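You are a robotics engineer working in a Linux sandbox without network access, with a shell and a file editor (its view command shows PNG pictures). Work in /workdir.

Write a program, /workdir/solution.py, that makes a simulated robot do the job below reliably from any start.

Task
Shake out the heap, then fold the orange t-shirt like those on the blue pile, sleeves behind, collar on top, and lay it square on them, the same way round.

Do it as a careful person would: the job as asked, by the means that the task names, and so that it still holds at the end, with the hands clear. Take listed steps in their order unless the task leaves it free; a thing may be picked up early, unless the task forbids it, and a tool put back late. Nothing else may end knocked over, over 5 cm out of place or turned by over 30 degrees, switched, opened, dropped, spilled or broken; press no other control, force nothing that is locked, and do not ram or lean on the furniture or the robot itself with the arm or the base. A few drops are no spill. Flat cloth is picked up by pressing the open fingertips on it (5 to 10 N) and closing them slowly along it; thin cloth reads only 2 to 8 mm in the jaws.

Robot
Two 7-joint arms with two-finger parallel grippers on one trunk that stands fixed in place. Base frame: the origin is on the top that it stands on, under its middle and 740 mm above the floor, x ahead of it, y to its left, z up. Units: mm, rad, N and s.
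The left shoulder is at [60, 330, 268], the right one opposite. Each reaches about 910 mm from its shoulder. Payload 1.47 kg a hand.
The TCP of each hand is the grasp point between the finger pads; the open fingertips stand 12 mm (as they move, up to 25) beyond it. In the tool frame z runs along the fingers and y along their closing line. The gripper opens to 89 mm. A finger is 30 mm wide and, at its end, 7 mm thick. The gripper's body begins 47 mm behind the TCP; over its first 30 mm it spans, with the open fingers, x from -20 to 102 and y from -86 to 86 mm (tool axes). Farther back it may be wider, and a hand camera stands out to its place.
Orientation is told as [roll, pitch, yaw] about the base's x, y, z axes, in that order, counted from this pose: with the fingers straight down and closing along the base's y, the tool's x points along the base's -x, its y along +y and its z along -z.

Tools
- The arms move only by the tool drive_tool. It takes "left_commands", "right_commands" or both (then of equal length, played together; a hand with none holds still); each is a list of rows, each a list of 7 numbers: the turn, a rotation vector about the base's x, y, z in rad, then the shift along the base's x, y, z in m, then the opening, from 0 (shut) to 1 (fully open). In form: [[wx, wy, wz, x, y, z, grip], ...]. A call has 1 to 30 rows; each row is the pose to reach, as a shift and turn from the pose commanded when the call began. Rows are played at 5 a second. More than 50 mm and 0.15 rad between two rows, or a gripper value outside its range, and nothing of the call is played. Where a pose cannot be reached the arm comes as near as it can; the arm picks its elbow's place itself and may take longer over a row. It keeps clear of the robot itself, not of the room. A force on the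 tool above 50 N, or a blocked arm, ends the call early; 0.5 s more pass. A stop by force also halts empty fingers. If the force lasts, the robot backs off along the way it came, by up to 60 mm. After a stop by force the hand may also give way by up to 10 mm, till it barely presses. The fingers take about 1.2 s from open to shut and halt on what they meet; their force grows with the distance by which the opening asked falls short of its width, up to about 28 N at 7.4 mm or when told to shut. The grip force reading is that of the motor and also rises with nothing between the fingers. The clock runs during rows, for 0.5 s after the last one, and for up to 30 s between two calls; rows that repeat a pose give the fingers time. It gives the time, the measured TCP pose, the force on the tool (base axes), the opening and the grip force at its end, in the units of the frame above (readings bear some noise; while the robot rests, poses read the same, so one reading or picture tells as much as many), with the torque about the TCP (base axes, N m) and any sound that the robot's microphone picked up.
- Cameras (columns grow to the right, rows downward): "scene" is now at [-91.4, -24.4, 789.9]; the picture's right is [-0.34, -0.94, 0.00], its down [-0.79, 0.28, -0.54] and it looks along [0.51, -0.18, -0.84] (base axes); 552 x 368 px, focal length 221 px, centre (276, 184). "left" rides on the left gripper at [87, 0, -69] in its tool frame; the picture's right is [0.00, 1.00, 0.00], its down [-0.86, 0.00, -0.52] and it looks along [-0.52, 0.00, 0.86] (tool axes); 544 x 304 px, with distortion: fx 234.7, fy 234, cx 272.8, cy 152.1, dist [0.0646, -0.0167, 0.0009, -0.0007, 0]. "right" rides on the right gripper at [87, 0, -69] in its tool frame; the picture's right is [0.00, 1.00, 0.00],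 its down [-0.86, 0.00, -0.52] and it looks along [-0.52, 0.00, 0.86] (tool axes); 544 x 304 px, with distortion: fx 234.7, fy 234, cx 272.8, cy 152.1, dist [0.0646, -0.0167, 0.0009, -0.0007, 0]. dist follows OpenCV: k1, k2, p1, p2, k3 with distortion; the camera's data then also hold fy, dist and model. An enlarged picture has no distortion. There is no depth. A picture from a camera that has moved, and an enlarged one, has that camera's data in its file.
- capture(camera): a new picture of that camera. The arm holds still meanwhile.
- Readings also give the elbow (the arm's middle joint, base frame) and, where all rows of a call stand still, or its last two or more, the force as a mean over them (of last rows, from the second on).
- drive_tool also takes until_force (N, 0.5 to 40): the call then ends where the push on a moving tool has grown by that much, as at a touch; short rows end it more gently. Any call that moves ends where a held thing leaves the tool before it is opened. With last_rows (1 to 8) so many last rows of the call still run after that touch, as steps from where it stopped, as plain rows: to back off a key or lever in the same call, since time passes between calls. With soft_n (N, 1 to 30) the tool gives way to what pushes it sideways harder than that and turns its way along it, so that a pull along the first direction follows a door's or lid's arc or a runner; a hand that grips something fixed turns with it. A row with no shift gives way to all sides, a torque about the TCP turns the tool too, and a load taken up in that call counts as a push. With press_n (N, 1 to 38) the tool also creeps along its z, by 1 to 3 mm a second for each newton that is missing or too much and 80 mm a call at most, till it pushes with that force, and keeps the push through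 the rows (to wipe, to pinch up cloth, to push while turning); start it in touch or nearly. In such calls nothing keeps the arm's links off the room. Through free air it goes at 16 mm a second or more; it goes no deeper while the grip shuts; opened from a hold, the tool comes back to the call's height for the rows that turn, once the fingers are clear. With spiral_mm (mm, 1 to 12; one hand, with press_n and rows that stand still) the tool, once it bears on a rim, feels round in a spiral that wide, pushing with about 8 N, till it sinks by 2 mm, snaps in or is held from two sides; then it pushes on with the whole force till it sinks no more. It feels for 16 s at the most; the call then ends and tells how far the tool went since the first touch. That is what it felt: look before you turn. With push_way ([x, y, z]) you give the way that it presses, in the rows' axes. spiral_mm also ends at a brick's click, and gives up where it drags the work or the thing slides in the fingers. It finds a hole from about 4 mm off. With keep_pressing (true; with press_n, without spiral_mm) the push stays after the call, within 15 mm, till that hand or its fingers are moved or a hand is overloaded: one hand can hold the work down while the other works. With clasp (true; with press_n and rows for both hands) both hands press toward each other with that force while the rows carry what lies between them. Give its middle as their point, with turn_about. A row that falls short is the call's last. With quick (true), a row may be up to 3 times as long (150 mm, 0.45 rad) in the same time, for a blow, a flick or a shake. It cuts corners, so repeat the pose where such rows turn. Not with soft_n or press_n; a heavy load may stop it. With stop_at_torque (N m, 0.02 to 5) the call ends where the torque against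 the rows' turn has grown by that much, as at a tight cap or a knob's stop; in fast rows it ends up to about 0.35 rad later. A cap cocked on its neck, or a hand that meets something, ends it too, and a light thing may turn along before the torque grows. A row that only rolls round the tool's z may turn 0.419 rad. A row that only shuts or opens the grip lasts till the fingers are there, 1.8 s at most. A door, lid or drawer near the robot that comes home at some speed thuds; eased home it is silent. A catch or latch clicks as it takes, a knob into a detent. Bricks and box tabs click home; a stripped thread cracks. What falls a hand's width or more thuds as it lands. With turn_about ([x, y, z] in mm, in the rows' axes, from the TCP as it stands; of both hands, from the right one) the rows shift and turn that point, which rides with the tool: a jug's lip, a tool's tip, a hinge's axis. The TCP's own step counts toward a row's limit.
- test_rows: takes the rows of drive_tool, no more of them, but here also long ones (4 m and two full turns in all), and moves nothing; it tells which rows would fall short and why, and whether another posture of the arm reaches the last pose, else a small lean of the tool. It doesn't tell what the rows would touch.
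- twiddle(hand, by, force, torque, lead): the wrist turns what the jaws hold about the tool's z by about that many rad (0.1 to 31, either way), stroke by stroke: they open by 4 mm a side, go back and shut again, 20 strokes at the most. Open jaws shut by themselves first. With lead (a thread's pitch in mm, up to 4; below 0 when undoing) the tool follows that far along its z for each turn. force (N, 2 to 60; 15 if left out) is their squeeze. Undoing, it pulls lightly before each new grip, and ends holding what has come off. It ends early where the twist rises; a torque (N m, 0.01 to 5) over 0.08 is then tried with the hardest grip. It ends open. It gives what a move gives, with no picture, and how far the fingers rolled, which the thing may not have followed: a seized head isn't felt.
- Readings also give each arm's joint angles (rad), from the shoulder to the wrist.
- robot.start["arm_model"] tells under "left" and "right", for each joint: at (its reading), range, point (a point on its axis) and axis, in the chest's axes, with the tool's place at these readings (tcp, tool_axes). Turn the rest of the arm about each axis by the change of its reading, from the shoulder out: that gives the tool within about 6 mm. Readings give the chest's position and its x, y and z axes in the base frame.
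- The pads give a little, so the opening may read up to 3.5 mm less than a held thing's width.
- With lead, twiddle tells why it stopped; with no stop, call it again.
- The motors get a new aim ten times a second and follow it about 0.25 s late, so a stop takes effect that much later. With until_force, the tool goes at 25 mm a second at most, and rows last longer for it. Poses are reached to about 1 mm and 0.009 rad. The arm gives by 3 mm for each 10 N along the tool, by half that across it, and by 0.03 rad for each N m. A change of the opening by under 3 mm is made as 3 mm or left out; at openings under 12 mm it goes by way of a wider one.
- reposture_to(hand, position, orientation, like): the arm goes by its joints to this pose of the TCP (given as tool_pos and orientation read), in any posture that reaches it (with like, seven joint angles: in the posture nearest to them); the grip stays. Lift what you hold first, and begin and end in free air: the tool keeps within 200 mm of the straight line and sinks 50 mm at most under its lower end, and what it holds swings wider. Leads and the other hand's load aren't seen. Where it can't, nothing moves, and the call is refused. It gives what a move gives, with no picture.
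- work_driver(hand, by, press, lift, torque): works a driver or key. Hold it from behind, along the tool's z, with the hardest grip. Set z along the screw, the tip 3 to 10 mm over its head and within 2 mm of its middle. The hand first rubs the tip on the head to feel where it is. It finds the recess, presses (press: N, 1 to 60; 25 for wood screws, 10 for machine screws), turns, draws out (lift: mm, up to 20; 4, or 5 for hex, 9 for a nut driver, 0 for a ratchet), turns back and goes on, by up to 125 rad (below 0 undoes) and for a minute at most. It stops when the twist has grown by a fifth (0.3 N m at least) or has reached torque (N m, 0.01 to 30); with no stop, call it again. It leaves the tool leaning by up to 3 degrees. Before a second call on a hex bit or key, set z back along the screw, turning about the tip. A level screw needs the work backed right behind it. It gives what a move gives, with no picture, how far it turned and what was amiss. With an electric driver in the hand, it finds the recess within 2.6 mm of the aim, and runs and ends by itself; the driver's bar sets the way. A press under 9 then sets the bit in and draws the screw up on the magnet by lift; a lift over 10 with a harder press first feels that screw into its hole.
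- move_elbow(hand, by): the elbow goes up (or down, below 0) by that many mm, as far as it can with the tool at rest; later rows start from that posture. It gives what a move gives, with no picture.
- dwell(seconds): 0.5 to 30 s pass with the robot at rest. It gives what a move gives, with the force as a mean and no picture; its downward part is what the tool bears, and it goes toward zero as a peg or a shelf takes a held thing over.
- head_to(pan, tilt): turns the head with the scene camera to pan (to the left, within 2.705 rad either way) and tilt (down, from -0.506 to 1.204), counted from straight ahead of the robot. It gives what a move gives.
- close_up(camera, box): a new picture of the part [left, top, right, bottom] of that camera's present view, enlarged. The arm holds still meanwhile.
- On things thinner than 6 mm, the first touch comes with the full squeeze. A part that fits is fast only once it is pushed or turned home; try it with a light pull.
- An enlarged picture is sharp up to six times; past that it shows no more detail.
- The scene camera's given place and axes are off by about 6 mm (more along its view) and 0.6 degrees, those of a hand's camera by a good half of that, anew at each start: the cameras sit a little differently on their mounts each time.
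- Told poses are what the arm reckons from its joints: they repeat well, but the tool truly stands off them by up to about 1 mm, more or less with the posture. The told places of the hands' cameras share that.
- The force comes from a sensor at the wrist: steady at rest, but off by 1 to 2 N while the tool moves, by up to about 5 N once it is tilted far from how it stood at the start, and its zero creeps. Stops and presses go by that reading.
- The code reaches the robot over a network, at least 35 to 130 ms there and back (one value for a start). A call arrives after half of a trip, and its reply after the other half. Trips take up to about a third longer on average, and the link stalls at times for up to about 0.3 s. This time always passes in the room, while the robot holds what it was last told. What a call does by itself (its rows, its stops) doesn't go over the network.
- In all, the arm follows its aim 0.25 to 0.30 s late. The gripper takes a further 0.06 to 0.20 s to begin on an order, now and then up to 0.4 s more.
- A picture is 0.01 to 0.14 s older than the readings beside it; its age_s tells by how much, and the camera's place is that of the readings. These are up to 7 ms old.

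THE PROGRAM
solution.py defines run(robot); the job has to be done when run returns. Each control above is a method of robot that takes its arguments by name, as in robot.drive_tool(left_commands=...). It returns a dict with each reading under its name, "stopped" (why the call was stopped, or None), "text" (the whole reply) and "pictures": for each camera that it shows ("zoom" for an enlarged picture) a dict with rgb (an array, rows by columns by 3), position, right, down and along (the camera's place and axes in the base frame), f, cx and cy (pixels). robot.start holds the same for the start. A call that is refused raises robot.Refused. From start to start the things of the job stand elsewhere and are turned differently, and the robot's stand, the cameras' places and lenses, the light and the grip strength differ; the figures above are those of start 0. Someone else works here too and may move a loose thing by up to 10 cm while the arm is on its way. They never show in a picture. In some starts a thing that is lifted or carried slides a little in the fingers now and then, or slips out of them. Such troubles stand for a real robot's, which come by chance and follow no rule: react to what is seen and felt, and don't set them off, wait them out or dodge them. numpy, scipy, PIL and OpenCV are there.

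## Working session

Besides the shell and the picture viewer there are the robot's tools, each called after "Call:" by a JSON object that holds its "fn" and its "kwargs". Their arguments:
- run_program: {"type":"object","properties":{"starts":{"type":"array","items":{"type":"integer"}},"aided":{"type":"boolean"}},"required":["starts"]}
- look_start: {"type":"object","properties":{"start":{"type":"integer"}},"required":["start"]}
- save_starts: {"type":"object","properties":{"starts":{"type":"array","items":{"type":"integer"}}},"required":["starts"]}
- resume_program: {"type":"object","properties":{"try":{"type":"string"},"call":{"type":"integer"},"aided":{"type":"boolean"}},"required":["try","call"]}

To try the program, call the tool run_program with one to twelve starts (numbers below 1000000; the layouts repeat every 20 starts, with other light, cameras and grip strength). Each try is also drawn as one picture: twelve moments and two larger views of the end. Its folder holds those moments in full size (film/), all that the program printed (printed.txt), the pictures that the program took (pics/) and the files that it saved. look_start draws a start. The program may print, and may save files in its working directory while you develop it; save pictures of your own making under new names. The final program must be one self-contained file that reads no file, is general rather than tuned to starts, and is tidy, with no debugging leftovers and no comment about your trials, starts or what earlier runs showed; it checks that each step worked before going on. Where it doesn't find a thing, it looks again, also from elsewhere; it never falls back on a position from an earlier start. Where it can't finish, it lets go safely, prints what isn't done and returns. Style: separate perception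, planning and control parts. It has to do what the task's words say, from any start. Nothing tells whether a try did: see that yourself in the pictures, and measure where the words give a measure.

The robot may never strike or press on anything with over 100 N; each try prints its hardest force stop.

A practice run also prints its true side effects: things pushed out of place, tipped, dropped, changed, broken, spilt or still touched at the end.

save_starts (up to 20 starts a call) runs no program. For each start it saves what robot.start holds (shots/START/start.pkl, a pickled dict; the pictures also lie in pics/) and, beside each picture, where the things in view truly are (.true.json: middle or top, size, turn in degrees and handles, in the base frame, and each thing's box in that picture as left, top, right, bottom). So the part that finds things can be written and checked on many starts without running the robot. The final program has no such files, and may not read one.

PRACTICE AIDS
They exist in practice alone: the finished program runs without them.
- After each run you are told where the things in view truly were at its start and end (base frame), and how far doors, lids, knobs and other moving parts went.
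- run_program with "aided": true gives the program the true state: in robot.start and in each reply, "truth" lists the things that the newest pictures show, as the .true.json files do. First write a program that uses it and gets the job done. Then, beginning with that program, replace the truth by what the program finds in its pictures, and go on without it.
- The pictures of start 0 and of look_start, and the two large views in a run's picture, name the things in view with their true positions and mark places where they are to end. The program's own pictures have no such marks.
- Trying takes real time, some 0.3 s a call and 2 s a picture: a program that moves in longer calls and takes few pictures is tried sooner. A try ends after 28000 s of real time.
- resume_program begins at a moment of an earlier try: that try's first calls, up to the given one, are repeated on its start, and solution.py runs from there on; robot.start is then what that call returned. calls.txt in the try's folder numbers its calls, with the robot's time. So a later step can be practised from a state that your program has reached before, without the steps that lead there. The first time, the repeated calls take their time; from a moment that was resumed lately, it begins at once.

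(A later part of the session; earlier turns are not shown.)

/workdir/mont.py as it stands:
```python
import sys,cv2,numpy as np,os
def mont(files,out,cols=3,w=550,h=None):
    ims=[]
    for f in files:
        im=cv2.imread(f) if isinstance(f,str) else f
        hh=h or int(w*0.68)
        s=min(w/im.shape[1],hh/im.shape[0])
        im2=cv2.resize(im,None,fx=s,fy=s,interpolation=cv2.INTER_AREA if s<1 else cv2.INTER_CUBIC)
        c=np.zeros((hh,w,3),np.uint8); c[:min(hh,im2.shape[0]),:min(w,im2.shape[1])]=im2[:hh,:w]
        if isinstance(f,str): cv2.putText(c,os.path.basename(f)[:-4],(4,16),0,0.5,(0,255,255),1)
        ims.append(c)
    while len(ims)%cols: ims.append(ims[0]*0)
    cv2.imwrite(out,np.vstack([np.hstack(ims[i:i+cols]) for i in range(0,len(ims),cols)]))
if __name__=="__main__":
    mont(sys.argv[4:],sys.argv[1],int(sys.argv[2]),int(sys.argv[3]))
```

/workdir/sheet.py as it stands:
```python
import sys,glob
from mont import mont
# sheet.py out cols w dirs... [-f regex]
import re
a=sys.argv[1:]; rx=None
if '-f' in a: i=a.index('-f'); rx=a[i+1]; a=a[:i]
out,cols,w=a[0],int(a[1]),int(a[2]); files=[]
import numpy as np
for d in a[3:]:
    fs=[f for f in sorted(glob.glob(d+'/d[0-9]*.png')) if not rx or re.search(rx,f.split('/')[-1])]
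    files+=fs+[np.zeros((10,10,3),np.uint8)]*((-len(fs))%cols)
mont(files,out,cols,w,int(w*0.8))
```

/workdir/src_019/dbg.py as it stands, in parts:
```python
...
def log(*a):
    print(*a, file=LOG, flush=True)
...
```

```bash
cd /workdir && cat src/see.py
```

```text
# ---------------------------------------------------------------------------------------------
# Perception: pictures are redrawn as maps seen from straight above, in cells of CELL mm.
# ---------------------------------------------------------------------------------------------

CELL = 2.0
ORIGIN = np.array([40.0, -500.0])
GRID = np.stack(np.meshgrid(np.arange(ORIGIN[0], 720, CELL), np.arange(ORIGIN[1], 640, CELL),
                            indexing="ij"), -1)

# A flat t-shirt: along it from the hem, and to the left of its middle.
HALF_SHIRT = [(0, 160), (260, 163), (255, 198), (325, 228), (375, 188), (405, 145), (428, 90),
              (432, 62), (445, 53), (429, 30)]
SHIRT = np.array(HALF_SHIRT + [(a, -b) for a, b in HALF_SHIRT[::-1]], float)
SHIRT_LENGTH, HALF_BODY = SHIRT[:, 0].max(), HALF_SHIRT[0][1]


def project(picture, points):
    """Pixel places of points given in the base frame."""
    ray = np.asarray(points, float) - picture["position"]
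    depth = np.maximum(ray @ picture["along"], 1e-3)
    x, y = ray @ picture["right"] / depth, ray @ picture["down"] / depth
    if picture.get("dist") is not None:
        k1, k2, p1, p2, k3 = picture["dist"]
        r2 = np.minimum(x * x + y * y, 2.5)
        radial = 1 + r2 * (k1 + r2 * (k2 + r2 * k3))
        x, y = (x * radial + 2 * p1 * x * y + p2 * (r2 + 2 * x * x),
                y * radial + p1 * (r2 + 2 * y * y) + 2 * p2 * x * y)
    return np.stack([picture["cx"] + picture["f"] * x,
                     picture["cy"] + picture.get("fy", picture["f"]) * y], -1)


def corrected(picture, error):
    """The picture with its camera shifted and turned by the six numbers of its mount's error."""
    turn = Rotation.from_rotvec(error[3:])
    axes = {name: turn.apply(picture[name]) for name in ("right", "down", "along")}
    return dict(picture, position=picture["position"] + error[:3], **axes)


def camera_error(picture, pixels, places):
    """The likeliest error of a camera's mount, given where it showed some known places."""
    spread = np.array([6.0, 6.0, 10.0, 0.012, 0.012, 0.012])

    def misfit(values):
        off = project(corrected(picture, values * spread), places) - pixels
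        return np.append(off.ravel() * 250.0 / picture["f"], values)

    return least_squares(misfit, np.zeros(6), loss="soft_l1", f_scale=2.0).x * spread


def disc(radius):
    size = 2 * int(round(radius / CELL)) + 1
    return cv2.getStructuringElement(cv2.MORPH_ELLIPSE, (size, size))


def grown(mask, by):
    change = cv2.dilate if by > 0 else cv2.erode
    return change(mask.astype(np.uint8), disc(abs(by))) > 0


def cells_of(points):
    """Places as (column, row) of the map."""
    return np.round((np.asarray(points, float) - ORIGIN) / CELL).astype(np.int32)[..., ::-1].copy()


def painted(polygon):
    return cv2.fillPoly(np.zeros(GRID.shape[:2], np.uint8), [cells_of(polygon)], 1) > 0


def outlines(mask):
    """The outlines of the patches in a mask, in mm, the largest first."""
    found, _ = cv2.findContours(mask.astype(np.uint8), cv2.RETR_EXTERNAL, cv2.CHAIN_APPROX_NONE)
    found = sorted(found, key=cv2.contourArea, reverse=True)
    return [ORIGIN + CELL * c[:, 0, ::-1] for c in found]


def area_of(mask):
    return np.count_nonzero(mask) * CELL ** 2


class Map:
    """One picture redrawn on the level z, its colours told apart against the table's own."""

    WOOD = (0.2, 4.85, -0.32)        # log of red over green, of green, and of blue over green

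    def __init__(self, picture, z, rows=None):
        pixels = project(picture, np.dstack([GRID, np.full(GRID.shape[:2], z)])).astype(np.float32) - 0.5
        height, width = picture["rgb"].shape[:2]
        self.z = z
        self.seen = ((pixels > 0) & (pixels < (width - 1, (rows or height) - 1))).all(-1)
        self.rgb = cv2.remap(picture["rgb"], pixels[..., 0], pixels[..., 1], cv2.INTER_LINEAR)
        light = np.log(cv2.GaussianBlur(self.rgb.astype(np.float32), (0, 0), 0.7) + 4)
        red, green, blue = light[..., 0] - light[..., 1], light[..., 1], light[..., 2] - light[..., 1]
        wood = self.seen & (red > 0.05) & (red < 0.36) & (blue < -0.2) & (green > 4.1)
        red, green, blue = (c - (np.median(c[wood]) if area_of(wood) > 2000 else usual)
                            for c, usual in zip((red, green, blue), self.WOOD))
        self.light = np.dstack([2 * red, 0.5 * green, 2 * blue])
        self.orange = self.seen & (red > 0.17)
        self.blue = self.seen & (red < -0.3) & (blue > 0.4)
        self.white = self.seen & (red < 0.1) & (red > -0.3) & (blue > 0.17) & (green > -0.35)


def table_edges(view):
    """The x of the table's far edge and the y of its right edge: the first steps in colour outward."""
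    bare = view.seen & ~grown(view.orange | view.blue, 10)
    x, y = GRID[:, 0, 0], GRID[0, :, 1]
    edges = []
    for axis, places, band in ((1, x, (y > -330) & (y < 150)), (0, -y, (x > 400) & (x < 560))):
        colour = np.ma.masked_array(view.light, np.dstack([~bare] * 3)).compress(band, axis)
        colour = np.ma.median(colour, axis)
        step = np.ma.abs(colour[6:] - colour[:-6]).sum(1).filled(0.0)
        step[places[3:-3] < (450, 300)[1 - axis]] = 0.0
        if step.max() < 0.15:
            raise Trouble("the table's edges are not in view")
        edges.append(float(places[3:-3][step > 0.7 * step.max()].min() + CELL))
    return edges[0], -edges[1]


class Cloth:
    """The orange shirt's patch in a map."""

    def __init__(self, view, edges):
        room = (GRID[..., 0] < edges[0] + 45) & (GRID[..., 1] > edges[1] - 8)
        patches = outlines(grown(grown(view.orange & room, -2), 2))
        if not patches or area_of(painted(patches[0])) < 8000:
            raise Trouble("the orange shirt is not in view")
        hull = painted(cv2.convexHull(patches[0].astype(np.float32))[:, 0])
        filled = painted(patches[0])
        self.print = view.white & filled
        self.outline = outlines(filled | (grown(view.white, 2) & hull))[0]
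        self.mask = painted(self.outline)
        self.points = GRID[self.mask]
        self.middle = self.points.mean(0)
        self.z = view.z
        on_table = (GRID[..., 0] < edges[0]) & (GRID[..., 1] > edges[1])
        self.known = on_table & view.seen & (self.mask | ~grown(view.white, 4))
        self.whole = not (grown(self.mask, 4) & ~view.seen).any()
        self.rgb = view.rgb  #DBG

    def shows_print(self):
        return area_of(self.print) > 700

    def extreme(self, near, way, within=50.0):
        """The outline's point near a place that lies farthest along a way."""
        gap = np.linalg.norm(self.outline - near, axis=1)
        close = self.outline[gap < max(within, gap.min() + 15)]
        return close[np.argmax(close @ way)]

    def end(self, frame, across, way=1):
        """The outline's point farthest along a frame (or back along it), that far to the left."""
        local = frame.local(self.outline)
        gap = np.abs(local[:, 1] - across)
        return self.outline[np.argmax(way * local[:, 0] - 20 * np.maximum(gap - 4, 0))]

    def length(self, frame, across):
        return dist(self.end(frame, across), self.end(frame, across, -1))

    def side(self, frame, sign, first, last):
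        """The straight line along the left or right edge between two stations of a frame."""
        along, across = frame.local(self.outline).T
        on_side = (along > first) & (along < last) & (sign * across > 0)
        if np.count_nonzero(on_side) < 20:
            raise Trouble("the shirt's side is not where it should be")
        slope, offset = np.polyfit(along[on_side], across[on_side], 1)
        return Frame(frame.place((0, offset)), frame.angle + np.arctan(slope))


class Frame:
    """A place and a heading on the table."""

    def __init__(self, origin, angle):
        self.origin, self.angle = np.asarray(origin, float), float(angle)
        self.along, self.left = heading(angle), perp(heading(angle))

    def place(self, local):
        return self.origin + np.asarray(local, float) @ np.array([self.along, self.left])

    def local(self, points):
        return (np.asarray(points, float) - self.origin) @ np.array([self.along, self.left]).T


def clipped(polygon, normal, offset):
    """The part of a polygon that lies behind a line."""
    side = polygon @ normal - offset
    kept = []
    for i in range(len(polygon)):
        if (side[i - 1] < 0) != (side[i] < 0):
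            kept.append(polygon[i - 1] + (polygon[i] - polygon[i - 1]) * side[i - 1] / (side[i - 1] - side[i]))
        if side[i] < 0:
            kept.append(polygon[i])
    return np.array(kept).reshape(-1, 2)


class Shape:
    """The t-shirt lying somewhere, with all that is beyond one line folded over."""

    CENTRE = np.array([225.0, 0.0])
    STEP, SIZE = 4.0, 200

    def __init__(self, x, y, angle, fold_angle=0.0, fold_offset=400.0):
        self.values = np.array([x, y, angle, fold_angle, fold_offset], float)
        self.frame = Frame((x, y) - self.CENTRE[0] * heading(angle), angle)
        self.normal = heading(fold_angle)
        self.offset = fold_offset + self.CENTRE @ self.normal
        self.score = 0.0

    def is_folded(self, local):
        return np.asarray(local, float) @ self.normal > self.offset

    def place(self, local):
        """Where points of the flat shirt lie."""
        beyond = np.maximum(np.asarray(local, float) @ self.normal - self.offset, 0.0)
        return self.frame.place(local - 2 * beyond[..., None] * self.normal)

    def parts(self):
        """The outlines of the part that stays and of the one that is folded over."""
        return [self.place(clipped(SHIRT, s * self.normal, s * self.offset)) for s in (1, -1)]

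    @classmethod
    def raster(cls, polygons, middle):
        image = np.zeros((cls.SIZE, cls.SIZE), np.uint8)
        for polygon in polygons:
            if len(polygon) > 2:
                fine = ((polygon - middle) / cls.STEP + cls.SIZE / 2) * 16
                cv2.fillPoly(image, [np.round(fine).astype(np.int32)], 1, shift=4)
        return image

    @classmethod
    def signature(cls, image):
        """A raster's middle, and its farthest reach from there in each of 72 directions."""
        moments = cv2.moments(image, True)
        middle = np.array([moments["m10"], moments["m01"]]) / moments["m00"]
        rim = np.vstack(cv2.findContours(image, cv2.RETR_EXTERNAL, cv2.CHAIN_APPROX_NONE)[0])[:, 0] - middle
        reach = np.zeros(72)
        sector = np.round(np.arctan2(rim[:, 1], rim[:, 0]) * 36 / PI).astype(int) % 72
        np.maximum.at(reach, sector, np.linalg.norm(rim, axis=1))
        return (middle - cls.SIZE / 2) * cls.STEP, reach


def improved(shape, target, known, middle, free):
    """Climbs to the nearest best overlap with the known part of a raster, changing the first `free` values."""
    def scored(values):
        trial = Shape(*values)
        image = Shape.raster(trial.parts(), middle) & known
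        trial.score = np.count_nonzero(image & target) / np.count_nonzero(image | target)
        return trial

    best = scored(shape.values)
    for scale in (1.0, 0.5, 0.25, 0.12):
        steps = np.diag([12.0, 12.0, 0.06, 0.1, 16.0])[:free] * scale
        if free > 3:
            shift = heading(best.values[2] + best.values[3])
            steps = np.vstack([steps, np.array([*(-12 * shift), 0, 0, 12.0]) * scale])
        for _ in range(8):
            before = best
            for step in (*steps, *-steps):
                trial = scored(best.values + step)
                if trial.score > best.score:
                    best = trial
            if best is before:
                break
    return best


def fit_shirt(cloth, expected=None):
    """The flat shape and the once folded shape that cover the cloth best, as far as the table is in view.

    Shapes that head the expected way are preferred.
    """
    def likely(angle):
        return expected is not None and abs(wrap(angle - expected)) < 0.45

    def rank(shape):
        return shape.score + 0.05 * likely(shape.frame.angle)

    target = Shape.raster([cloth.outline], cloth.middle)
    _, seen = Shape.signature(target)
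    turned = np.array([np.roll(seen, -k) for k in range(72)])
    folds = [(0.0, 400.0)] + [(a, d) for a in np.radians(np.arange(0, 360, 15)) for d in range(0, 220, 25)]
    guesses = []
    for fold in folds:
        middle, reach = Shape.signature(Shape.raster(Shape(0, 0, 0, *fold).parts(), (0, 0)))
        misfit = np.abs(turned - reach).mean(1)
        for k in np.flatnonzero((misfit <= np.roll(misfit, 1)) & (misfit <= np.roll(misfit, -1))):
            place = cloth.middle - Frame((0, 0), k * PI / 36).place(middle)
            guesses.append((misfit[k], (*place, k * PI / 36, *fold)))
    guesses.sort()
    known = Shape.raster(outlines(cloth.known)[:1], cloth.middle)
    target &= known
    flat = [improved(Shape(*v), target, known, cloth.middle, 3) for _, v in guesses if v[4] == 400.0]
    chosen = guesses[:12] + [guess for guess in guesses[12:] if likely(guess[1][2])][:4]
    folded = [improved(Shape(*v), target, known, cloth.middle, 5) for _, v in chosen]
    return max(flat, key=rank), max(folded + flat, key=rank)


def shift_between(cloth, view, point, radius=60.0, most=36.0):
    """How far the cloth round a point lies from where it was seen before, and the share that disagrees."""
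    column, row = cells_of(point)
    r, m = int(radius / CELL), int(most / CELL)

    def cut(mask, half):
        return np.pad(mask.astype(np.float32), half)[row:row + 2 * half + 1, column:column + 2 * half + 1]

    weight = cut(view.seen, r) * disc(radius)
    if weight.sum() < 0.3 * disc(radius).sum():
        raise Trouble("the place to pinch is not in the hand's view")
    now = cut(view.orange | (view.white & grown(cloth.print, most)), r)
    wrong = cv2.matchTemplate(cut(cloth.mask, r + m), weight * (1 - 2 * now), cv2.TM_CCORR)
    wrong = (wrong + (weight * now).sum()) / weight.sum()
    shifts = -CELL * (np.dstack(np.indices(wrong.shape)) - m)
    best = np.unravel_index(np.argmin(wrong + 6e-5 * (shifts ** 2).sum(-1)), wrong.shape)
    return shifts[best], float(wrong[best])


class Box:
    """The smallest rectangle round an outline. Its frame is in its middle and heads nearest to an angle."""

    def __init__(self, outline, near):
        middle, size, degrees = cv2.minAreaRect(outline.astype(np.float32))
        quarters = round(wrap(near - np.radians(degrees)) / (PI / 2))
        self.frame = Frame(middle, wrap(np.radians(degrees) + quarters * PI / 2))
        self.length, self.width = size[::-1] if quarters % 2 else size
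        self.fill = cv2.contourArea(outline.astype(np.float32)) / (self.length * self.width)

    def corners(self, margin=0.0):
        half = np.array([self.length, self.width]) / 2 + margin
        return self.frame.place(half * [(-1, 1), (1, 1), (1, -1), (-1, -1)])

    def covers(self, points, margin=0.0):
        return (np.abs(self.frame.local(points)) < np.array([self.length, self.width]) / 2 + margin).all(-1)


class Pile(Box):
    """The top shirt of the pile. Its frame heads from the collar, where it is less square, to the fold."""

    def __init__(self, outline, top):
        box = Box(outline, 0.0)
        frame = Frame(box.frame.origin, box.frame.angle + (PI / 2 if box.width > box.length else 0.0))
        along = frame.local(GRID[painted(outline)])[:, 0]
        ends = [np.count_nonzero(s * along > max(box.length, box.width) / 2 - 18) for s in (1, -1)]
        super().__init__(outline, frame.angle + (PI if ends[0] < ends[1] else 0.0))
        self.top = top


def blue_outline(view, near):
    """The outline of the shirt-sized blue patch nearest to a place."""
    patches = [c for c in outlines(grown(grown(view.blue, -4), 4))[:4] if 25000 < area_of(painted(c)) < 90000]
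    if not patches:
        raise Trouble("the blue pile is not in view")
    return min(patches, key=lambda c: dist(c.mean(0), near))


def middle_of(outline):
    return GRID[painted(outline)].mean(0)


def measure_pile(aside, above, turned, near):
    """The pile from three pictures of a hand's camera.

    Its rim lies on the level where the views from aside and from above agree. The view with the hand
    turned half round cancels the error of the camera's mount.
    """
    def outline(picture, z):
        return blue_outline(Map(picture, z), near)

    low, high = 20.0, 60.0
    gap, later = (middle_of(outline(above, z)) - middle_of(outline(aside, z)) for z in (low, high))
    rim = low - (high - low) * (gap @ (later - gap)) / dist(later, gap) ** 2
    if not 5 < rim < 150:
        raise Trouble("the pile's height is unclear")
    first, second, third = (outline(picture, rim) for picture in (aside, above, turned))
    shift = (middle_of(third) - middle_of(second)) / 2
    return Pile(outlines(painted(first) & painted(second))[0] + shift, rim + 14.0)


def faults_of(outline, shows_print, pile):
    """What is wrong with the folded shirt that has this outline, if it is to lie square on the pile."""
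    local = pile.frame.local(outline)
    half = np.array([pile.length, pile.width]) / 2 + 3
    beyond = np.array([local.max(0), -local.min(0)]) - half
    box = Box(outline, pile.frame.angle)
    log("  FAULTS beyond", beyond.round().tolist(), "size", beyond.sum(0).round(), "fill", round(box.fill, 2), "turn", round(wrap(box.frame.angle - pile.frame.angle), 2))  #DBG
    faults = {"its front is not on top": not shows_print,
              "its edges are off the pile's": np.abs(beyond).max() > 24,
              "its size is not the pile's": np.abs(beyond.sum(0)).max() > 26,
              "it is not square": box.fill < 0.8}
    return [fault for fault, found in faults.items() if found]
```

```bash
cd /workdir && cat src/arms.py; cat src/dbg.py
```

```text
# ---------------------------------------------------------------------------------------------
# Control
# ---------------------------------------------------------------------------------------------

FULL_OPEN = 88.8
TIP = 24.0                       # fingertips beyond the TCP when half shut or shut
UPPER_ARM, FOREARM = 297.7, 351.2
YAW_PLAY = 2.85                  # how far the wrist rolls from its middle
PARK = {"left": (380.0, 480.0, 300.0), "right": (380.0, -480.0, 300.0)}


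def middle_yaw(hand, p):
    """The tool's yaw at p with the wrist in the middle of its range."""
    return angle_of(np.asarray(p[:2]) - SHOULDER[hand][:2]) + PI


def rotation_of(yaw, lean):
    """Lean is the way that the fingers swing out from straight down, times the angle."""
    return Rotation.from_rotvec([lean[1], -lean[0], 0.0]) * Rotation.from_euler("z", yaw)


def tip_shift(lean):
    """How far the TCP moves when an upright hand leans about its fingertips."""
    return TIP * (rotation_of(0.0, lean).apply([0.0, 0.0, 1.0]) - (0.0, 0.0, 1.0))


def lean_to_reach(hand, p, lean=(0.0, 0.0)):
    """The lean nearest to the wished one that leaves the arm neither stretched nor folded back."""
    offset = np.asarray(p, float) - SHOULDER[hand]
    extra = np.arange(-0.9, 1.2 if np.hypot(*offset[:2]) > 350 else 0.005, 0.01)
    leans = np.asarray(lean, float) + extra[:, None] * unit(offset[:2])
    tilt = np.linalg.norm(leans, axis=1, keepdims=True) + 1e-9
    fingers = np.hstack([leans / tilt * np.sin(tilt), -np.cos(tilt)])
    flange = offset - 246.0 * fingers
    outward = np.append(unit(offset[:2]), 0.3)
    side = outward - fingers * (fingers @ outward)[:, None]
    wrist = flange - 76.0 * side / np.linalg.norm(side, axis=1, keepdims=True)
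    reach = np.linalg.norm(wrist, axis=1)
    bend = np.arccos(np.clip((UPPER_ARM ** 2 + reach ** 2 - FOREARM ** 2) / (2 * UPPER_ARM * reach), -1, 1))
    elbow = UPPER_ARM * np.cos(np.arctan2(wrist[:, 2], wrist[:, :2] @ outward[:2]) + bend)
    strain = np.maximum(0.0, np.maximum(160.0 - reach, reach - 622.0)) + np.maximum(0.0, -105.0 - elbow)
    return leans[np.argmin(strain + np.abs(extra))]


class Arms:
    """Moves both hands along way points and checks that they got there.

    A pose is [x, y, z, yaw, lean x, lean y, opening]. A wish is the same for an upright hand,
    which then leans about its fingertips. A way point is a dict that changes any of the wish's
    p (position), z, by (a shift), yaw, lean and w (opening), in at least n rows.
    """

    def __init__(self, robot):
        self.robot = robot
        self.reply = robot.start
        self.pose = {hand: np.append(np.zeros(6), self.width(hand)) for hand in HANDS}
        self.wish = {hand: np.zeros(7) for hand in HANDS}
        self.sync()

    def call(self, name, **args):
        t = time.time()  #DBG
        reply = getattr(self.robot, name)(**args)
        log_call(self, name, reply, t)  #DBG
        if "left_tool_pos" in reply:
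            self.reply = reply
        return reply

    def sync(self):
        """Takes the measured poses as the commanded ones."""
        for hand in HANDS:
            p = np.array(self.reply[hand + "_tool_pos"], float)
            turn = Rotation.from_euler("xyz", self.reply[hand + "_orientation"])
            fingers = turn.apply([0.0, 0.0, -1.0])
            lean = unit(fingers[:2]) * np.arctan2(np.hypot(*fingers[:2]), -fingers[2])
            yaw = (rotation_of(0.0, lean).inv() * turn).as_rotvec()[2]
            roll = self.reply[hand + "_joint angles"][6] * SIDE[hand]
            near = middle_yaw(hand, p) + roll
            p[2] -= 0.3 * max(0.0, self.force(hand)[2] - 1.0)
            self.pose[hand] = np.array([*p, near + wrap(yaw - near), *lean, self.pose[hand][6]])
            self.wish[hand] = np.array([*(p - tip_shift(lean)), self.pose[hand][3],
                                        *self.wish[hand][4:6], self.pose[hand][6]])

    def at(self, hand):
        return self.wish[hand][:3].copy()

    def yaw(self, hand):
        return self.wish[hand][3]

    def width(self, hand):
        return self.reply[hand + "_width"]

    def force(self, hand):
        return np.array(self.reply[hand + "_ft_force"], float)

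    @staticmethod
    def feasible(hand, wish):
        pose = wish.copy()
        middle = middle_yaw(hand, wish)
        pose[3] = np.clip(wish[3], middle - YAW_PLAY, middle + YAW_PLAY)
        pose[4:6] = lean_to_reach(hand, wish[:3], wish[4:6])
        pose[:3] += tip_shift(pose[4:6])
        return pose

    def move(self, ways, step=48.0, hold=0, **options):
        """Plays the way points of each hand in `ways` together."""
        ways = {h: [w] if isinstance(w, dict) else w for h, w in ways.items()}
        turn = 0.4 if options.get("quick") else 0.14
        poses = {h: [] for h in ways}
        for index in range(max(len(w) for w in ways.values())):
            goal, rows = {}, 1
            for hand, way in ways.items():
                point = way[index] if index < len(way) else {}
                g = goal[hand] = self.wish[hand].copy()
                g[:len(point.get("p", ()))] = point.get("p", ())
                g[2] = point.get("z", g[2])
                g[:3] += point.get("by", 0.0)
                g[3], g[4:6] = point.get("yaw", g[3]), point.get("lean", g[4:6])
                g[6] = point.get("w", g[6])
                change = g - self.wish[hand]
                rows = max(rows, point.get("n", 1), int(np.ceil(np.linalg.norm(change[:3]) / step)),
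                           int(np.ceil(np.linalg.norm(change[3:6]) / turn)))
            for hand in ways:
                for wish in np.linspace(self.wish[hand], goal[hand], rows + 1)[1:]:
                    poses[hand].append(self.feasible(hand, wish))
                self.wish[hand] = goal[hand]
        for hand in ways:
            poses[hand] += [poses[hand][-1]] * hold
        while next(iter(poses.values())):
            if self.play(poses, options):
                break

    def rows_for(self, poses, scale):
        """Up to 30 rows for each hand; puts poses in between where a step is too long."""
        rows = {h: [] for h in poses}
        last = {h: np.zeros(6) for h in poses}
        back = {h: rotation_of(self.pose[h][3], self.pose[h][4:6]).inv() for h in poses}
        done = 0
        while done < min(30, len(next(iter(poses.values())))):
            new = {}
            for hand in poses:
                pose = poses[hand][done]
                turn = (rotation_of(pose[3], pose[4:6]) * back[hand]).as_rotvec()
                new[hand] = np.append(turn, (pose[:3] - self.pose[hand][:3]) / 1000)
            if done and any(np.linalg.norm(last[h][:3]) > 2.6 for h in poses):
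                break
            if any(dist(new[h][:3], last[h][:3]) > 0.149 * scale
                   or dist(new[h][3:], last[h][3:]) > 0.0499 * scale for h in poses):
                for hand in poses:
                    before = poses[hand][done - 1] if done else self.pose[hand]
                    poses[hand].insert(done, (before + poses[hand][done]) / 2)
                continue
            for hand in poses:
                grip = np.clip(poses[hand][done][6] / FULL_OPEN, 0.0, 1.0)
                rows[hand].append([float(v) for v in (*new[hand], grip)])
            last, done = new, done + 1
        return rows

    def play(self, poses, options):
        """Plays and removes the first poses. True if the call ended at the asked force."""
        rows = self.rows_for(poses, 3 if options.get("quick") else 1)
        reply = self.call("drive_tool", **{h + "_commands": r for h, r in rows.items()}, **options)
        for hand in poses:
            self.pose[hand] = poses[hand][len(rows[hand]) - 1]
            del poses[hand][:len(rows[hand])]
        miss = max(dist(reply[h + "_tool_pos"], self.pose[h][:3]) for h in poses)
        stopped = reply["stopped"]
        if stopped or miss > 10 or "press_n" in options:
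            self.sync()
        if stopped and "until_force" in options and "as was asked" in stopped:
            return True
        if stopped:
            raise Trouble(stopped)
        if miss > 25 and "press_n" not in options:
            raise Trouble("a hand fell short by %.0f mm" % miss)
        return False

    def travel(self, goals, then=(), hold=1):
        """Swings empty hands round their shoulders to their goals, and on through further way points."""
        def inward(hand):
            ends = [angle_of(p[:2] - SHOULDER[hand][:2]) for p in (self.wish[hand], goals[hand]["p"])]
            return (ends[0] - ends[1]) * SIDE[hand]

        ways = {}
        for hand in sorted(goals, key=inward, reverse=True):
            goal = goals[hand]
            wish = np.array([*goal["p"], goal["yaw"], *goal["lean"], self.wish[hand][6]])
            ways[hand] = [goal if self.reposture(hand, wish) else self.halfway(hand, wish), goal, *then]
        self.move(ways, step=110, hold=hold, quick=True)

    def halfway(self, hand, wish):
        """A way point toward a wish that keeps the hand away from its own shoulder."""
        middle = (self.wish[hand] + wish) / 2
        ends = [p[:2] - SHOULDER[hand][:2] for p in (self.wish[hand], wish)]
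        if dist(middle[:2], SHOULDER[hand][:2]) < 380:
            middle[:2] = SHOULDER[hand][:2] + 380 * unit(unit(ends[0]) + unit(ends[1]))
        return dict(p=middle[:3], yaw=middle[3], lean=middle[4:6])

    def reposture(self, hand, wish):
        """Takes a hand to a wish by its joints, with the elbow straight up. False if it can't go so."""
        pose = self.feasible(hand, wish)
        middle = middle_yaw(hand, pose)
        like = [SIDE[hand] * (PI - middle), 0.0, 0.0, 1.9, 0.0, 1.2, SIDE[hand] * (pose[3] - middle)]
        try:
            reply = self.call("reposture_to", hand=hand, position=pose[:3].tolist(), like=like,
                              orientation=rotation_of(pose[3], pose[4:6]).as_euler("xyz").tolist())
        except self.robot.Refused as refusal:
            log("  REFUSED", hand, pose.round(1), str(refusal)[:200])  #DBG
            return False
        self.wish[hand] = wish.copy()
        self.sync()
        if reply["stopped"]:
            raise Trouble(reply["stopped"])
        return True

    def parked(self, hand):
        middle = middle_yaw(hand, PARK[hand])
        return dict(p=PARK[hand], yaw=np.clip(self.yaw(hand), middle - 1.6, middle + 1.6), lean=(0, 0))

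    def park(self, hands=HANDS):
        """Takes the empty hands out of the head camera's view."""
        goals = {hand: self.parked(hand) for hand in hands if dist(self.at(hand), PARK[hand]) > 10}
        if goals:
            self.travel(goals, hold=0)
import time, os, re, pickle
LOG = open("log.txt", "a")
def log(*a):
    print(*a, file=LOG, flush=True)
def variant():
    return int(re.findall(r"start(\d+)", os.getcwd())[0])
def log_call(s, name, r, t):
    s.n = getattr(s, "n", 0) + 1
    f = lambda v: " ".join(f"{x:.0f}" for x in v)
    g = lambda v: " ".join(f"{x:.1f}" for x in v)
    log(f"[{s.n}] {name} t={r.get('time')} real={time.time()-t:.0f}", (r.get('stopped') or "")[:110],
        *[f"|{h[0]} {f(r[h+'_tool_pos'])} F {g(r[h+'_ft_force'])} w{r[h+'_width']} q {g(r[h+'_joint angles'])}" for h in HANDS if h+'_tool_pos' in r],
        *[f"{k}:{r[k]}" for k in r if "sound" in k or "short" in k])
    if r.get("truth"): s.truth = r["truth"]
def truth_of(s, name="orange"):
    L = [t for t in getattr(s, "truth", []) if name in t["name"]]
    return max(L, key=lambda t: t["centre"][2]) if L else None
def tlog(s, tag):
    t = truth_of(s)
    if t: log("  TRUTH", tag, np.array(t["own_corners"]).astype(int).tolist(), "neck", t.get("neck"), "open", t["lies_open"], "top", t["top_z"], {k: v for k, v in t.items() if k not in ("name", "centre", "corners", "own_corners", "neck", "lies_open", "top_z", "box")})
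    t = truth_of(s, "blue")
    if t: log("  PILE", t["centre"], t["yaw"])
```

```bash
cd /workdir && cat > corners.py <<'EOF'
import re, sys, glob, numpy as np, ast
# hem corners etc. relative to the hands / pile at the stack stages
for d in sys.argv[1:]:
    L = open(d + "/log.txt").read().split("\n")
    print("==", d, re.findall(r"'(?:inset|taper|path|brush)': ([^,]*)", L[0]))
    hands = None; pile = None
    for i, l in enumerate(L):
        m = re.findall(r"\|[lr] (-?\d+) (-?\d+) (-?\d+)", l)
        if len(m) == 2: hands = np.array(m, float)
        m = re.match(r"  TRUTH (\w+) (\[\[.*\]\]) neck (\[.*?\])", l)
        if m and m.group(1) in ("strip", "packet", "stack", "mid", "down"):
            C = np.array(ast.literal_eval(m.group(2)) + [ast.literal_eval(m.group(3))], float)
            if m.group(1) in ("mid", "down") or (m.group(1) == "packet" and C[:, 2].max() > 50):
                o = hands.mean(0); left = hands[0] - hands[1]; left[2] = 0; left /= np.linalg.norm(left); al = np.array([left[1], -left[0], 0])
                R = np.array([al, left, [0, 0, 1]])
                print(" ", m.group(1), "hands z", int(o[2]), "span", int(np.linalg.norm(hands[0] - hands[1])), ((C - (o[0], o[1], 0)) @ R.T).astype(int).tolist())
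            else:
                print(" ", m.group(1), (C - (C[4, 0], C[4, 1], 0)).astype(int).tolist())
EOF
python3 corners.py runs/021_start{252,273,287,309,322} runs/019_start{132,173,218}; python3 sheet.py s1.png 3 660 runs/021_start273 runs/021_start322 runs/021_start309 -f 'h_packet|h_mid|h_down'
```

```text
== runs/021_start252 ['10', '8', '7', "'slack'"]
  strip [[-421, 42, 16], [-411, 91, 17], [-105, 43, 25], [-82, 79, 21], [0, 0, 4]]
  packet [[-3, -13, 5], [-5, 39, 6], [-103, 45, 21], [-80, 81, 14], [0, 0, 5]]
  stack [[-3, -13, 5], [-5, 39, 6], [-103, 45, 21], [-80, 81, 14], [0, 0, 5]]
  packet hands z 321 span 161 [[10, -51, 110], [21, 45, 118], [7, 28, 193], [15, 67, 177], [-16, 4, 90]]
  mid hands z 106 span 163 [[-148, -59, 45], [-121, 50, 51], [-87, 19, 57], [-78, 58, 53], [-190, 8, 39]]
  down hands z 88 span 163 [[-167, -57, 46], [-130, 51, 54], [-94, 21, 56], [-95, 61, 53], [-194, 9, 43]]
== runs/021_start273 ['10', '22', '13', "'taut'"]
  strip [[-412, 61, 11], [-406, 103, 18], [-107, -32, 7], [-73, 42, 29], [0, 0, 3]]
  packet [[3, -18, 4], [8, 49, 7], [-107, -32, 7], [-62, 32, 15], [0, 0, 4]]
  stack [[3, -18, 4], [8, 49, 7], [-107, -32, 7], [-62, 32, 15], [0, 0, 4]]
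  packet hands z 315 span 160 [[12, -44, 104], [7, 60, 108], [-5, -39, 175], [6, 29, 155], [-13, 14, 90]]
  mid hands z 199 span 161 [[-75, -57, 44], [-75, 102, 20], [-69, 0, 51], [-34, 14, 47], [-117, 13, 20]]
  down hands z 85 span 163 [[-153, -67, 56], [-163, 100, 41], [-133, -4, 55], [-122, 11, 54], [-184, 4, 43]]
== runs/021_start287 ['5', '8', '13', "'taut'"]
  strip [[-422, -25, 14], [-419, 10, 11], [-105, -23, 10], [-89, 56, 26], [0, 0, 2]]
  packet [[-3, -18, 5], [-16, 19, 5], [-104, -26, 8], [-89, 54, 14], [0, 0, 2]]
  stack [[-3, -18, 5], [-16, 19, 5], [-104, -26, 8], [-89, 54, 14], [0, 0, 2]]
  packet hands z 318 span 165 [[3, -52, 99], [10, 42, 115], [-8, -22, 173], [3, 55, 161], [-21, 2, 83]]
  mid hands z 201 span 167 [[-83, -55, 43], [-62, 37, 47], [-46, -23, 65], [-35, 46, 58], [-113, 3, 11]]
  down hands z 87 span 167 [[-163, -57, 49], [-154, 45, 50], [-117, -23, 54], [-126, 48, 54], [-199, 6, 43]]
== runs/021_start309 ['10', '22', '19', "'taut'"]
  strip [[-420, -27, 24], [-423, -15, 12], [-106, -76, 15], [-87, 54, 18], [0, 0, 2]]
  packet [[-4, -6, 4], [-2, 12, 4], [-106, -76, 13], [-86, 56, 11], [0, 0, 2]]
  stack [[-4, -6, 4], [-2, 12, 4], [-106, -76, 13], [-86, 56, 11], [0, 0, 2]]
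  packet hands z 315 span 160 [[7, -23, 104], [5, 28, 107], [-3, -64, 175], [4, 57, 158], [-20, 3, 86]]
  mid hands z 200 span 164 [[-73, -28, 44], [-74, 31, 49], [-50, -60, 73], [-44, 49, 59], [-115, 3, 18]]
  down hands z 85 span 163 [[-168, -35, 56], [-151, 32, 58], [-114, -61, 59], [-131, 47, 52], [-187, 4, 43]]
== runs/021_start322 ['5', '22', '13', "'slack'"]
  strip [[-413, -20, 19], [-421, 22, 13], [-80, 17, 14], [-86, 16, 40], [0, 0, 2]]
  packet [[-6, -6, 4], [4, 16, 5], [-79, 18, 13], [-81, 26, 30], [0, 0, 2]]
  stack [[-6, -6, 4], [4, 16, 5], [-79, 18, 13], [-81, 26, 30], [0, 0, 2]]
  packet hands z 314 span 161 [[-11, -104, 92], [0, 51, 95], [-11, 9, 152], [10, 13, 128], [-39, 19, 88]]
  mid hands z 103 span 164 [[-128, -97, 12], [-150, 66, 48], [-118, 21, 52], [-152, -38, 43], [-191, 25, 29]]
  down hands z 86 span 163 [[-152, -99, 12], [-154, 68, 51], [-122, 22, 53], [-176, -37, 44], [-198, 26, 43]]
== runs/019_start132 ['10', '8']
  strip [[-416, -47, 25], [-421, 27, 15], [-111, -15, 14], [-100, 40, 21], [0, 0, 2]]
  packet [[-10, -32, 9], [-26, 49, 22], [-111, -13, 13], [-98, 43, 11], [0, 0, 2]]
  stack [[-10, -32, 9], [-26, 49, 22], [-111, -13, 13], [-98, 43, 11], [0, 0, 2]]
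  packet hands z 302 span 164 [[4, -70, 95], [13, 60, 106], [-1, -16, 165], [2, 31, 149], [-17, 3, 61]]
  mid hands z 155 span 167 [[-86, -80, 43], [-73, 66, 44], [-62, -17, 64], [-38, 22, 46], [-130, 8, 4]]
  down hands z 77 span 167 [[-151, -84, 48], [-145, 64, 47], [-114, -21, 60], [-118, 23, 47], [-199, 4, 23]]
== runs/019_start173 ['10', '8']
  strip [[-424, -39, 20], [-422, 43, 13], [-111, -26, 8], [-106, 33, 34], [0, 0, 2]]
  packet [[-15, -47, 8], [-24, 35, 12], [-110, -27, 7], [-96, 35, 13], [0, 0, 2]]
  stack [[-15, -47, 8], [-24, 35, 12], [-110, -27, 7], [-96, 35, 13], [0, 0, 2]]
  packet hands z 297 span 167 [[5, -62, 92], [14, 55, 100], [-15, -19, 160], [0, 41, 146], [-23, 7, 57]]
  mid hands z 151 span 166 [[-81, -79, 44], [-88, 97, 31], [-85, 13, 50], [-50, 34, 49], [-128, 10, 6]]
  down hands z 75 span 168 [[-145, -81, 51], [-151, 98, 37], [-145, 11, 52], [-122, 31, 51], [-197, 7, 29]]
== runs/019_start218 ['10', '8']
  strip [[-415, -36, 11], [-418, 27, 11], [-102, -55, 17], [-92, 33, 20], [0, 0, 5]]
  packet [[-6, -37, 7], [-14, 27, 16], [-101, -55, 13], [-94, 35, 11], [0, 0, 5]]
  stack [[-6, -37, 7], [-14, 27, 16], [-101, -55, 13], [-94, 35, 11], [0, 0, 5]]
  packet hands z 294 span 161 [[16, -64, 89], [18, 38, 94], [-6, -44, 130], [0, 28, 148], [-19, -2, 58]]
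  mid hands z 152 span 163 [[-78, -71, 47], [-79, 52, 43], [-86, -31, 47], [-49, 24, 54], [-129, 0, 4]]
  down hands z 78 span 163 [[-144, -67, 51], [-148, 56, 49], [-146, -32, 54], [-108, 28, 57], [-194, 0, 28]]
```

View /workdir/s1.png

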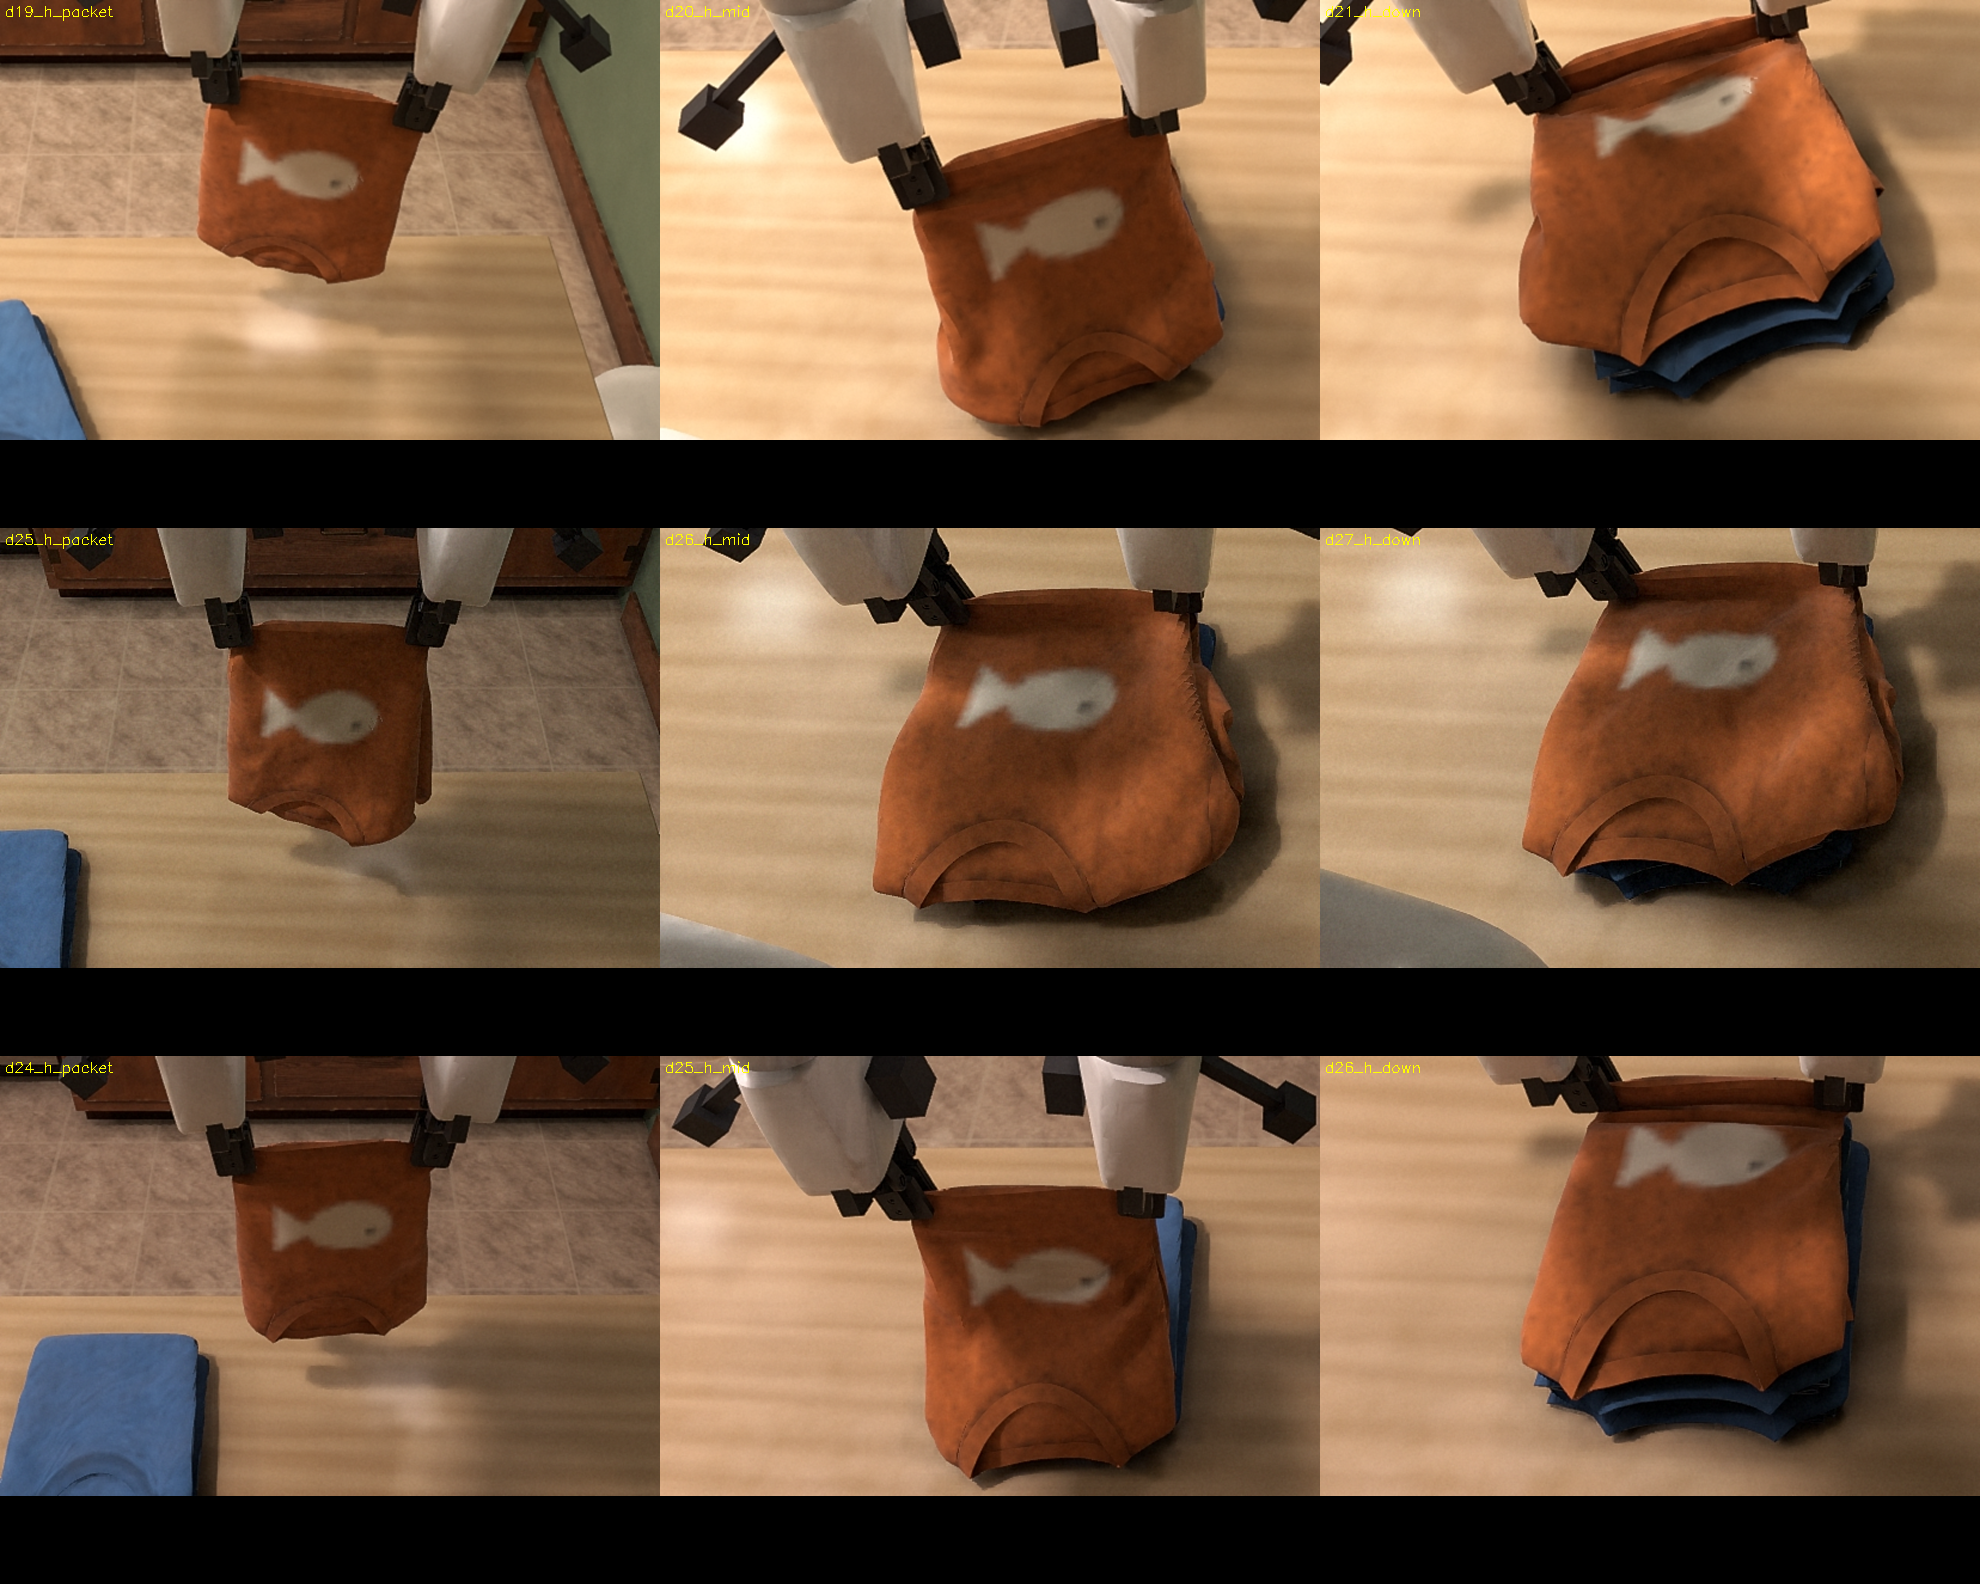

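```bash
cd /workdir && cat sheet.py; python3 sheet.py s1.png 5 400 runs/021_start252 runs/021_start273 runs/021_start287 runs/021_start309 runs/021_start322 -f 'NONE' 2>/dev/null; python3 - <<'EOF'
import glob, cv2, numpy as np
rows=[]
for d in ["021_start252","021_start273","021_start287","021_start309","021_start322"]:
    fs=sorted(glob.glob(f"runs/{d}/d*.png"))
    i=[k for k,f in enumerate(fs) if "strip" in f][0]
    sides=[f for f in fs[:i] if "_side" in f][-2:]
    lf=[f for f in fs[:i] if "left_folded" in f]
    pick=[sides[0],lf[0],sides[1],fs[i]]
    rows.append(np.hstack([cv2.resize(cv2.imread(f)[20:300,40:370],(495,420),interpolation=cv2.INTER_CUBIC) for f in pick]))
cv2.imwrite("s1.png",np.vstack(rows))
EOF
grep -h -E "TRUTH (side|left folded|strip)" runs/021_start{252,273,287,309,322}/log.txt | cut -c1-140
```

```text
import sys,glob
from mont import mont
# sheet.py out cols w dirs... [-f regex]
import re
a=sys.argv[1:]; rx=None
if '-f' in a: i=a.index('-f'); rx=a[i+1]; a=a[:i]
out,cols,w=a[0],int(a[1]),int(a[2]); files=[]
import numpy as np
for d in a[3:]:
    fs=[f for f in sorted(glob.glob(d+'/d[0-9]*.png')) if not rx or re.search(rx,f.split('/')[-1])]
    files+=fs+[np.zeros((10,10,3),np.uint8)]*((-len(fs))%cols)
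mont(files,out,cols,w,int(w*0.8))
  TRUTH side [[198, -422, -7], [134, -107, 4], [436, -31, 8], [553, -413, -21]] neck [585.0, -179.0, 4.0] open 0.98 top 23.0 {}
  TRUTH left folded [[186, -406, 2], [157, -212, 18], [463, -167, 26], [538, -416, -12]] neck [578.0, -172.0, 3.0] open 0.76 top 38.0 {}
  TRUTH left folded [[131, -195, 2], [167, -3, 17], [471, -56, 26], [459, -326, 8]] neck [577.0, -99.0, 3.0] open 0.76 top 37.0 {}
  TRUTH side [[131, -195, 2], [167, -3, 17], [471, -56, 26], [459, -326, 8]] neck [577.0, -99.0, 3.0] open 0.76 top 37.0 {}
  TRUTH strip [[152, -71, 16], [162, -22, 17], [468, -70, 25], [491, -34, 21]] neck [573.0, -113.0, 4.0] open 0.5 top 36.0 {}
  TRUTH side [[181, -304, 7], [159, 18, 2], [480, 112, 7], [525, -319, 9]] neck [593.0, -114.0, 3.0] open 0.97 top 30.0 {}
  TRUTH left folded [[172, -288, 7], [167, -103, 19], [490, -167, 12], [515, -313, 9]] neck [587.0, -107.0, 2.0] open 0.73 top 31.0 {}
  TRUTH left folded [[134, -172, 8], [174, 13, 18], [471, -131, 11], [461, -278, 9]] neck [579.0, -95.0, 2.0] open 0.74 top 31.0 {}
  TRUTH side [[134, -172, 8], [174, 13, 18], [471, -131, 11], [461, -278, 9]] neck [579.0, -95.0, 2.0] open 0.74 top 31.0 {}
  TRUTH strip [[164, -45, 11], [170, -3, 18], [469, -138, 7], [503, -64, 29]] neck [576.0, -106.0, 3.0] open 0.52 top 41.0 {}
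  TRUTH side [[166, -313, 14], [161, 4, 10], [480, 61, 1], [511, -383, 11]] neck [594.0, -143.0, 2.0] open 0.99 top 25.0 {}
  TRUTH left folded [[155, -299, 13], [164, -120, 11], [479, -160, 13], [496, -379, 11]] neck [586.0, -139.0, 2.0] open 0.78 top 31.0 {}
  TRUTH left folded [[155, -173, 15], [165, 10, 11], [480, -32, 13], [496, -252, 11]] neck [585.0, -9.0, 2.0] open 0.78 top 30.0 {}
  TRUTH side [[155, -173, 15], [165, 10, 11], [480, -32, 13], [496, -252, 11]] neck [585.0, -9.0, 2.0] open 0.78 top 30.0 {}
  TRUTH strip [[157, -45, 14], [160, -10, 11], [474, -43, 10], [490, 36, 26]] neck [579.0, -20.0, 2.0] open 0.53 top 37.0 {}
  TRUTH side [[184, -356, 13], [159, -41, 2], [474, 69, 6], [516, -395, 18]] neck [596.0, -152.0, -1.0] open 0.98 top 21.0 {}
  TRUTH left folded [[178, -340, 13], [169, -171, 11], [491, -224, 17], [508, -385, 19]] neck [593.0, -142.0, 1.0] open 0.73 top 27.0 {}
  TRUTH left folded [[170, -170, 13], [169, 1, 12], [488, -68, 17], [496, -231, 19]] neck [594.0, 8.0, 1.0] open 0.73 top 27.0 {}
  TRUTH side [[170, -170, 13], [169, 1, 12], [488, -68, 17], [496, -231, 19]] neck [594.0, 8.0, 1.0] open 0.73 top 27.0 {}
  TRUTH strip [[170, -27, 24], [167, -15, 12], [484, -76, 15], [503, 54, 18]] neck [590.0, 0.0, 2.0] open 0.5 top 29.0 {}
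  TRUTH side [[191, -220, 12], [168, 88, 2], [506, 137, 1], [529, -238, 5]] neck [597.0, -42.0, -1.0] open 0.93 top 35.0 {}
  TRUTH left folded [[181, -205, 12], [173, -31, 13], [509, -32, 18], [520, -233, 3]] neck [593.0, -38.0, 2.0] open 0.72 top 41.0 {}
  TRUTH left folded [[172, -167, 12], [174, 10, 13], [510, -16, 18], [504, -224, 3]] neck [592.0, -28.0, 2.0] open 0.72 top 40.0 {}
  TRUTH side [[172, -167, 12], [174, 10, 13], [510, -16, 18], [504, -224, 3]] neck [592.0, -28.0, 2.0] open 0.72 top 40.0 {}
  TRUTH strip [[177, -49, 19], [169, -7, 13], [510, -12, 14], [504, -13, 40]] neck [590.0, -29.0, 2.0] open 0.49 top 47.0 {}
```

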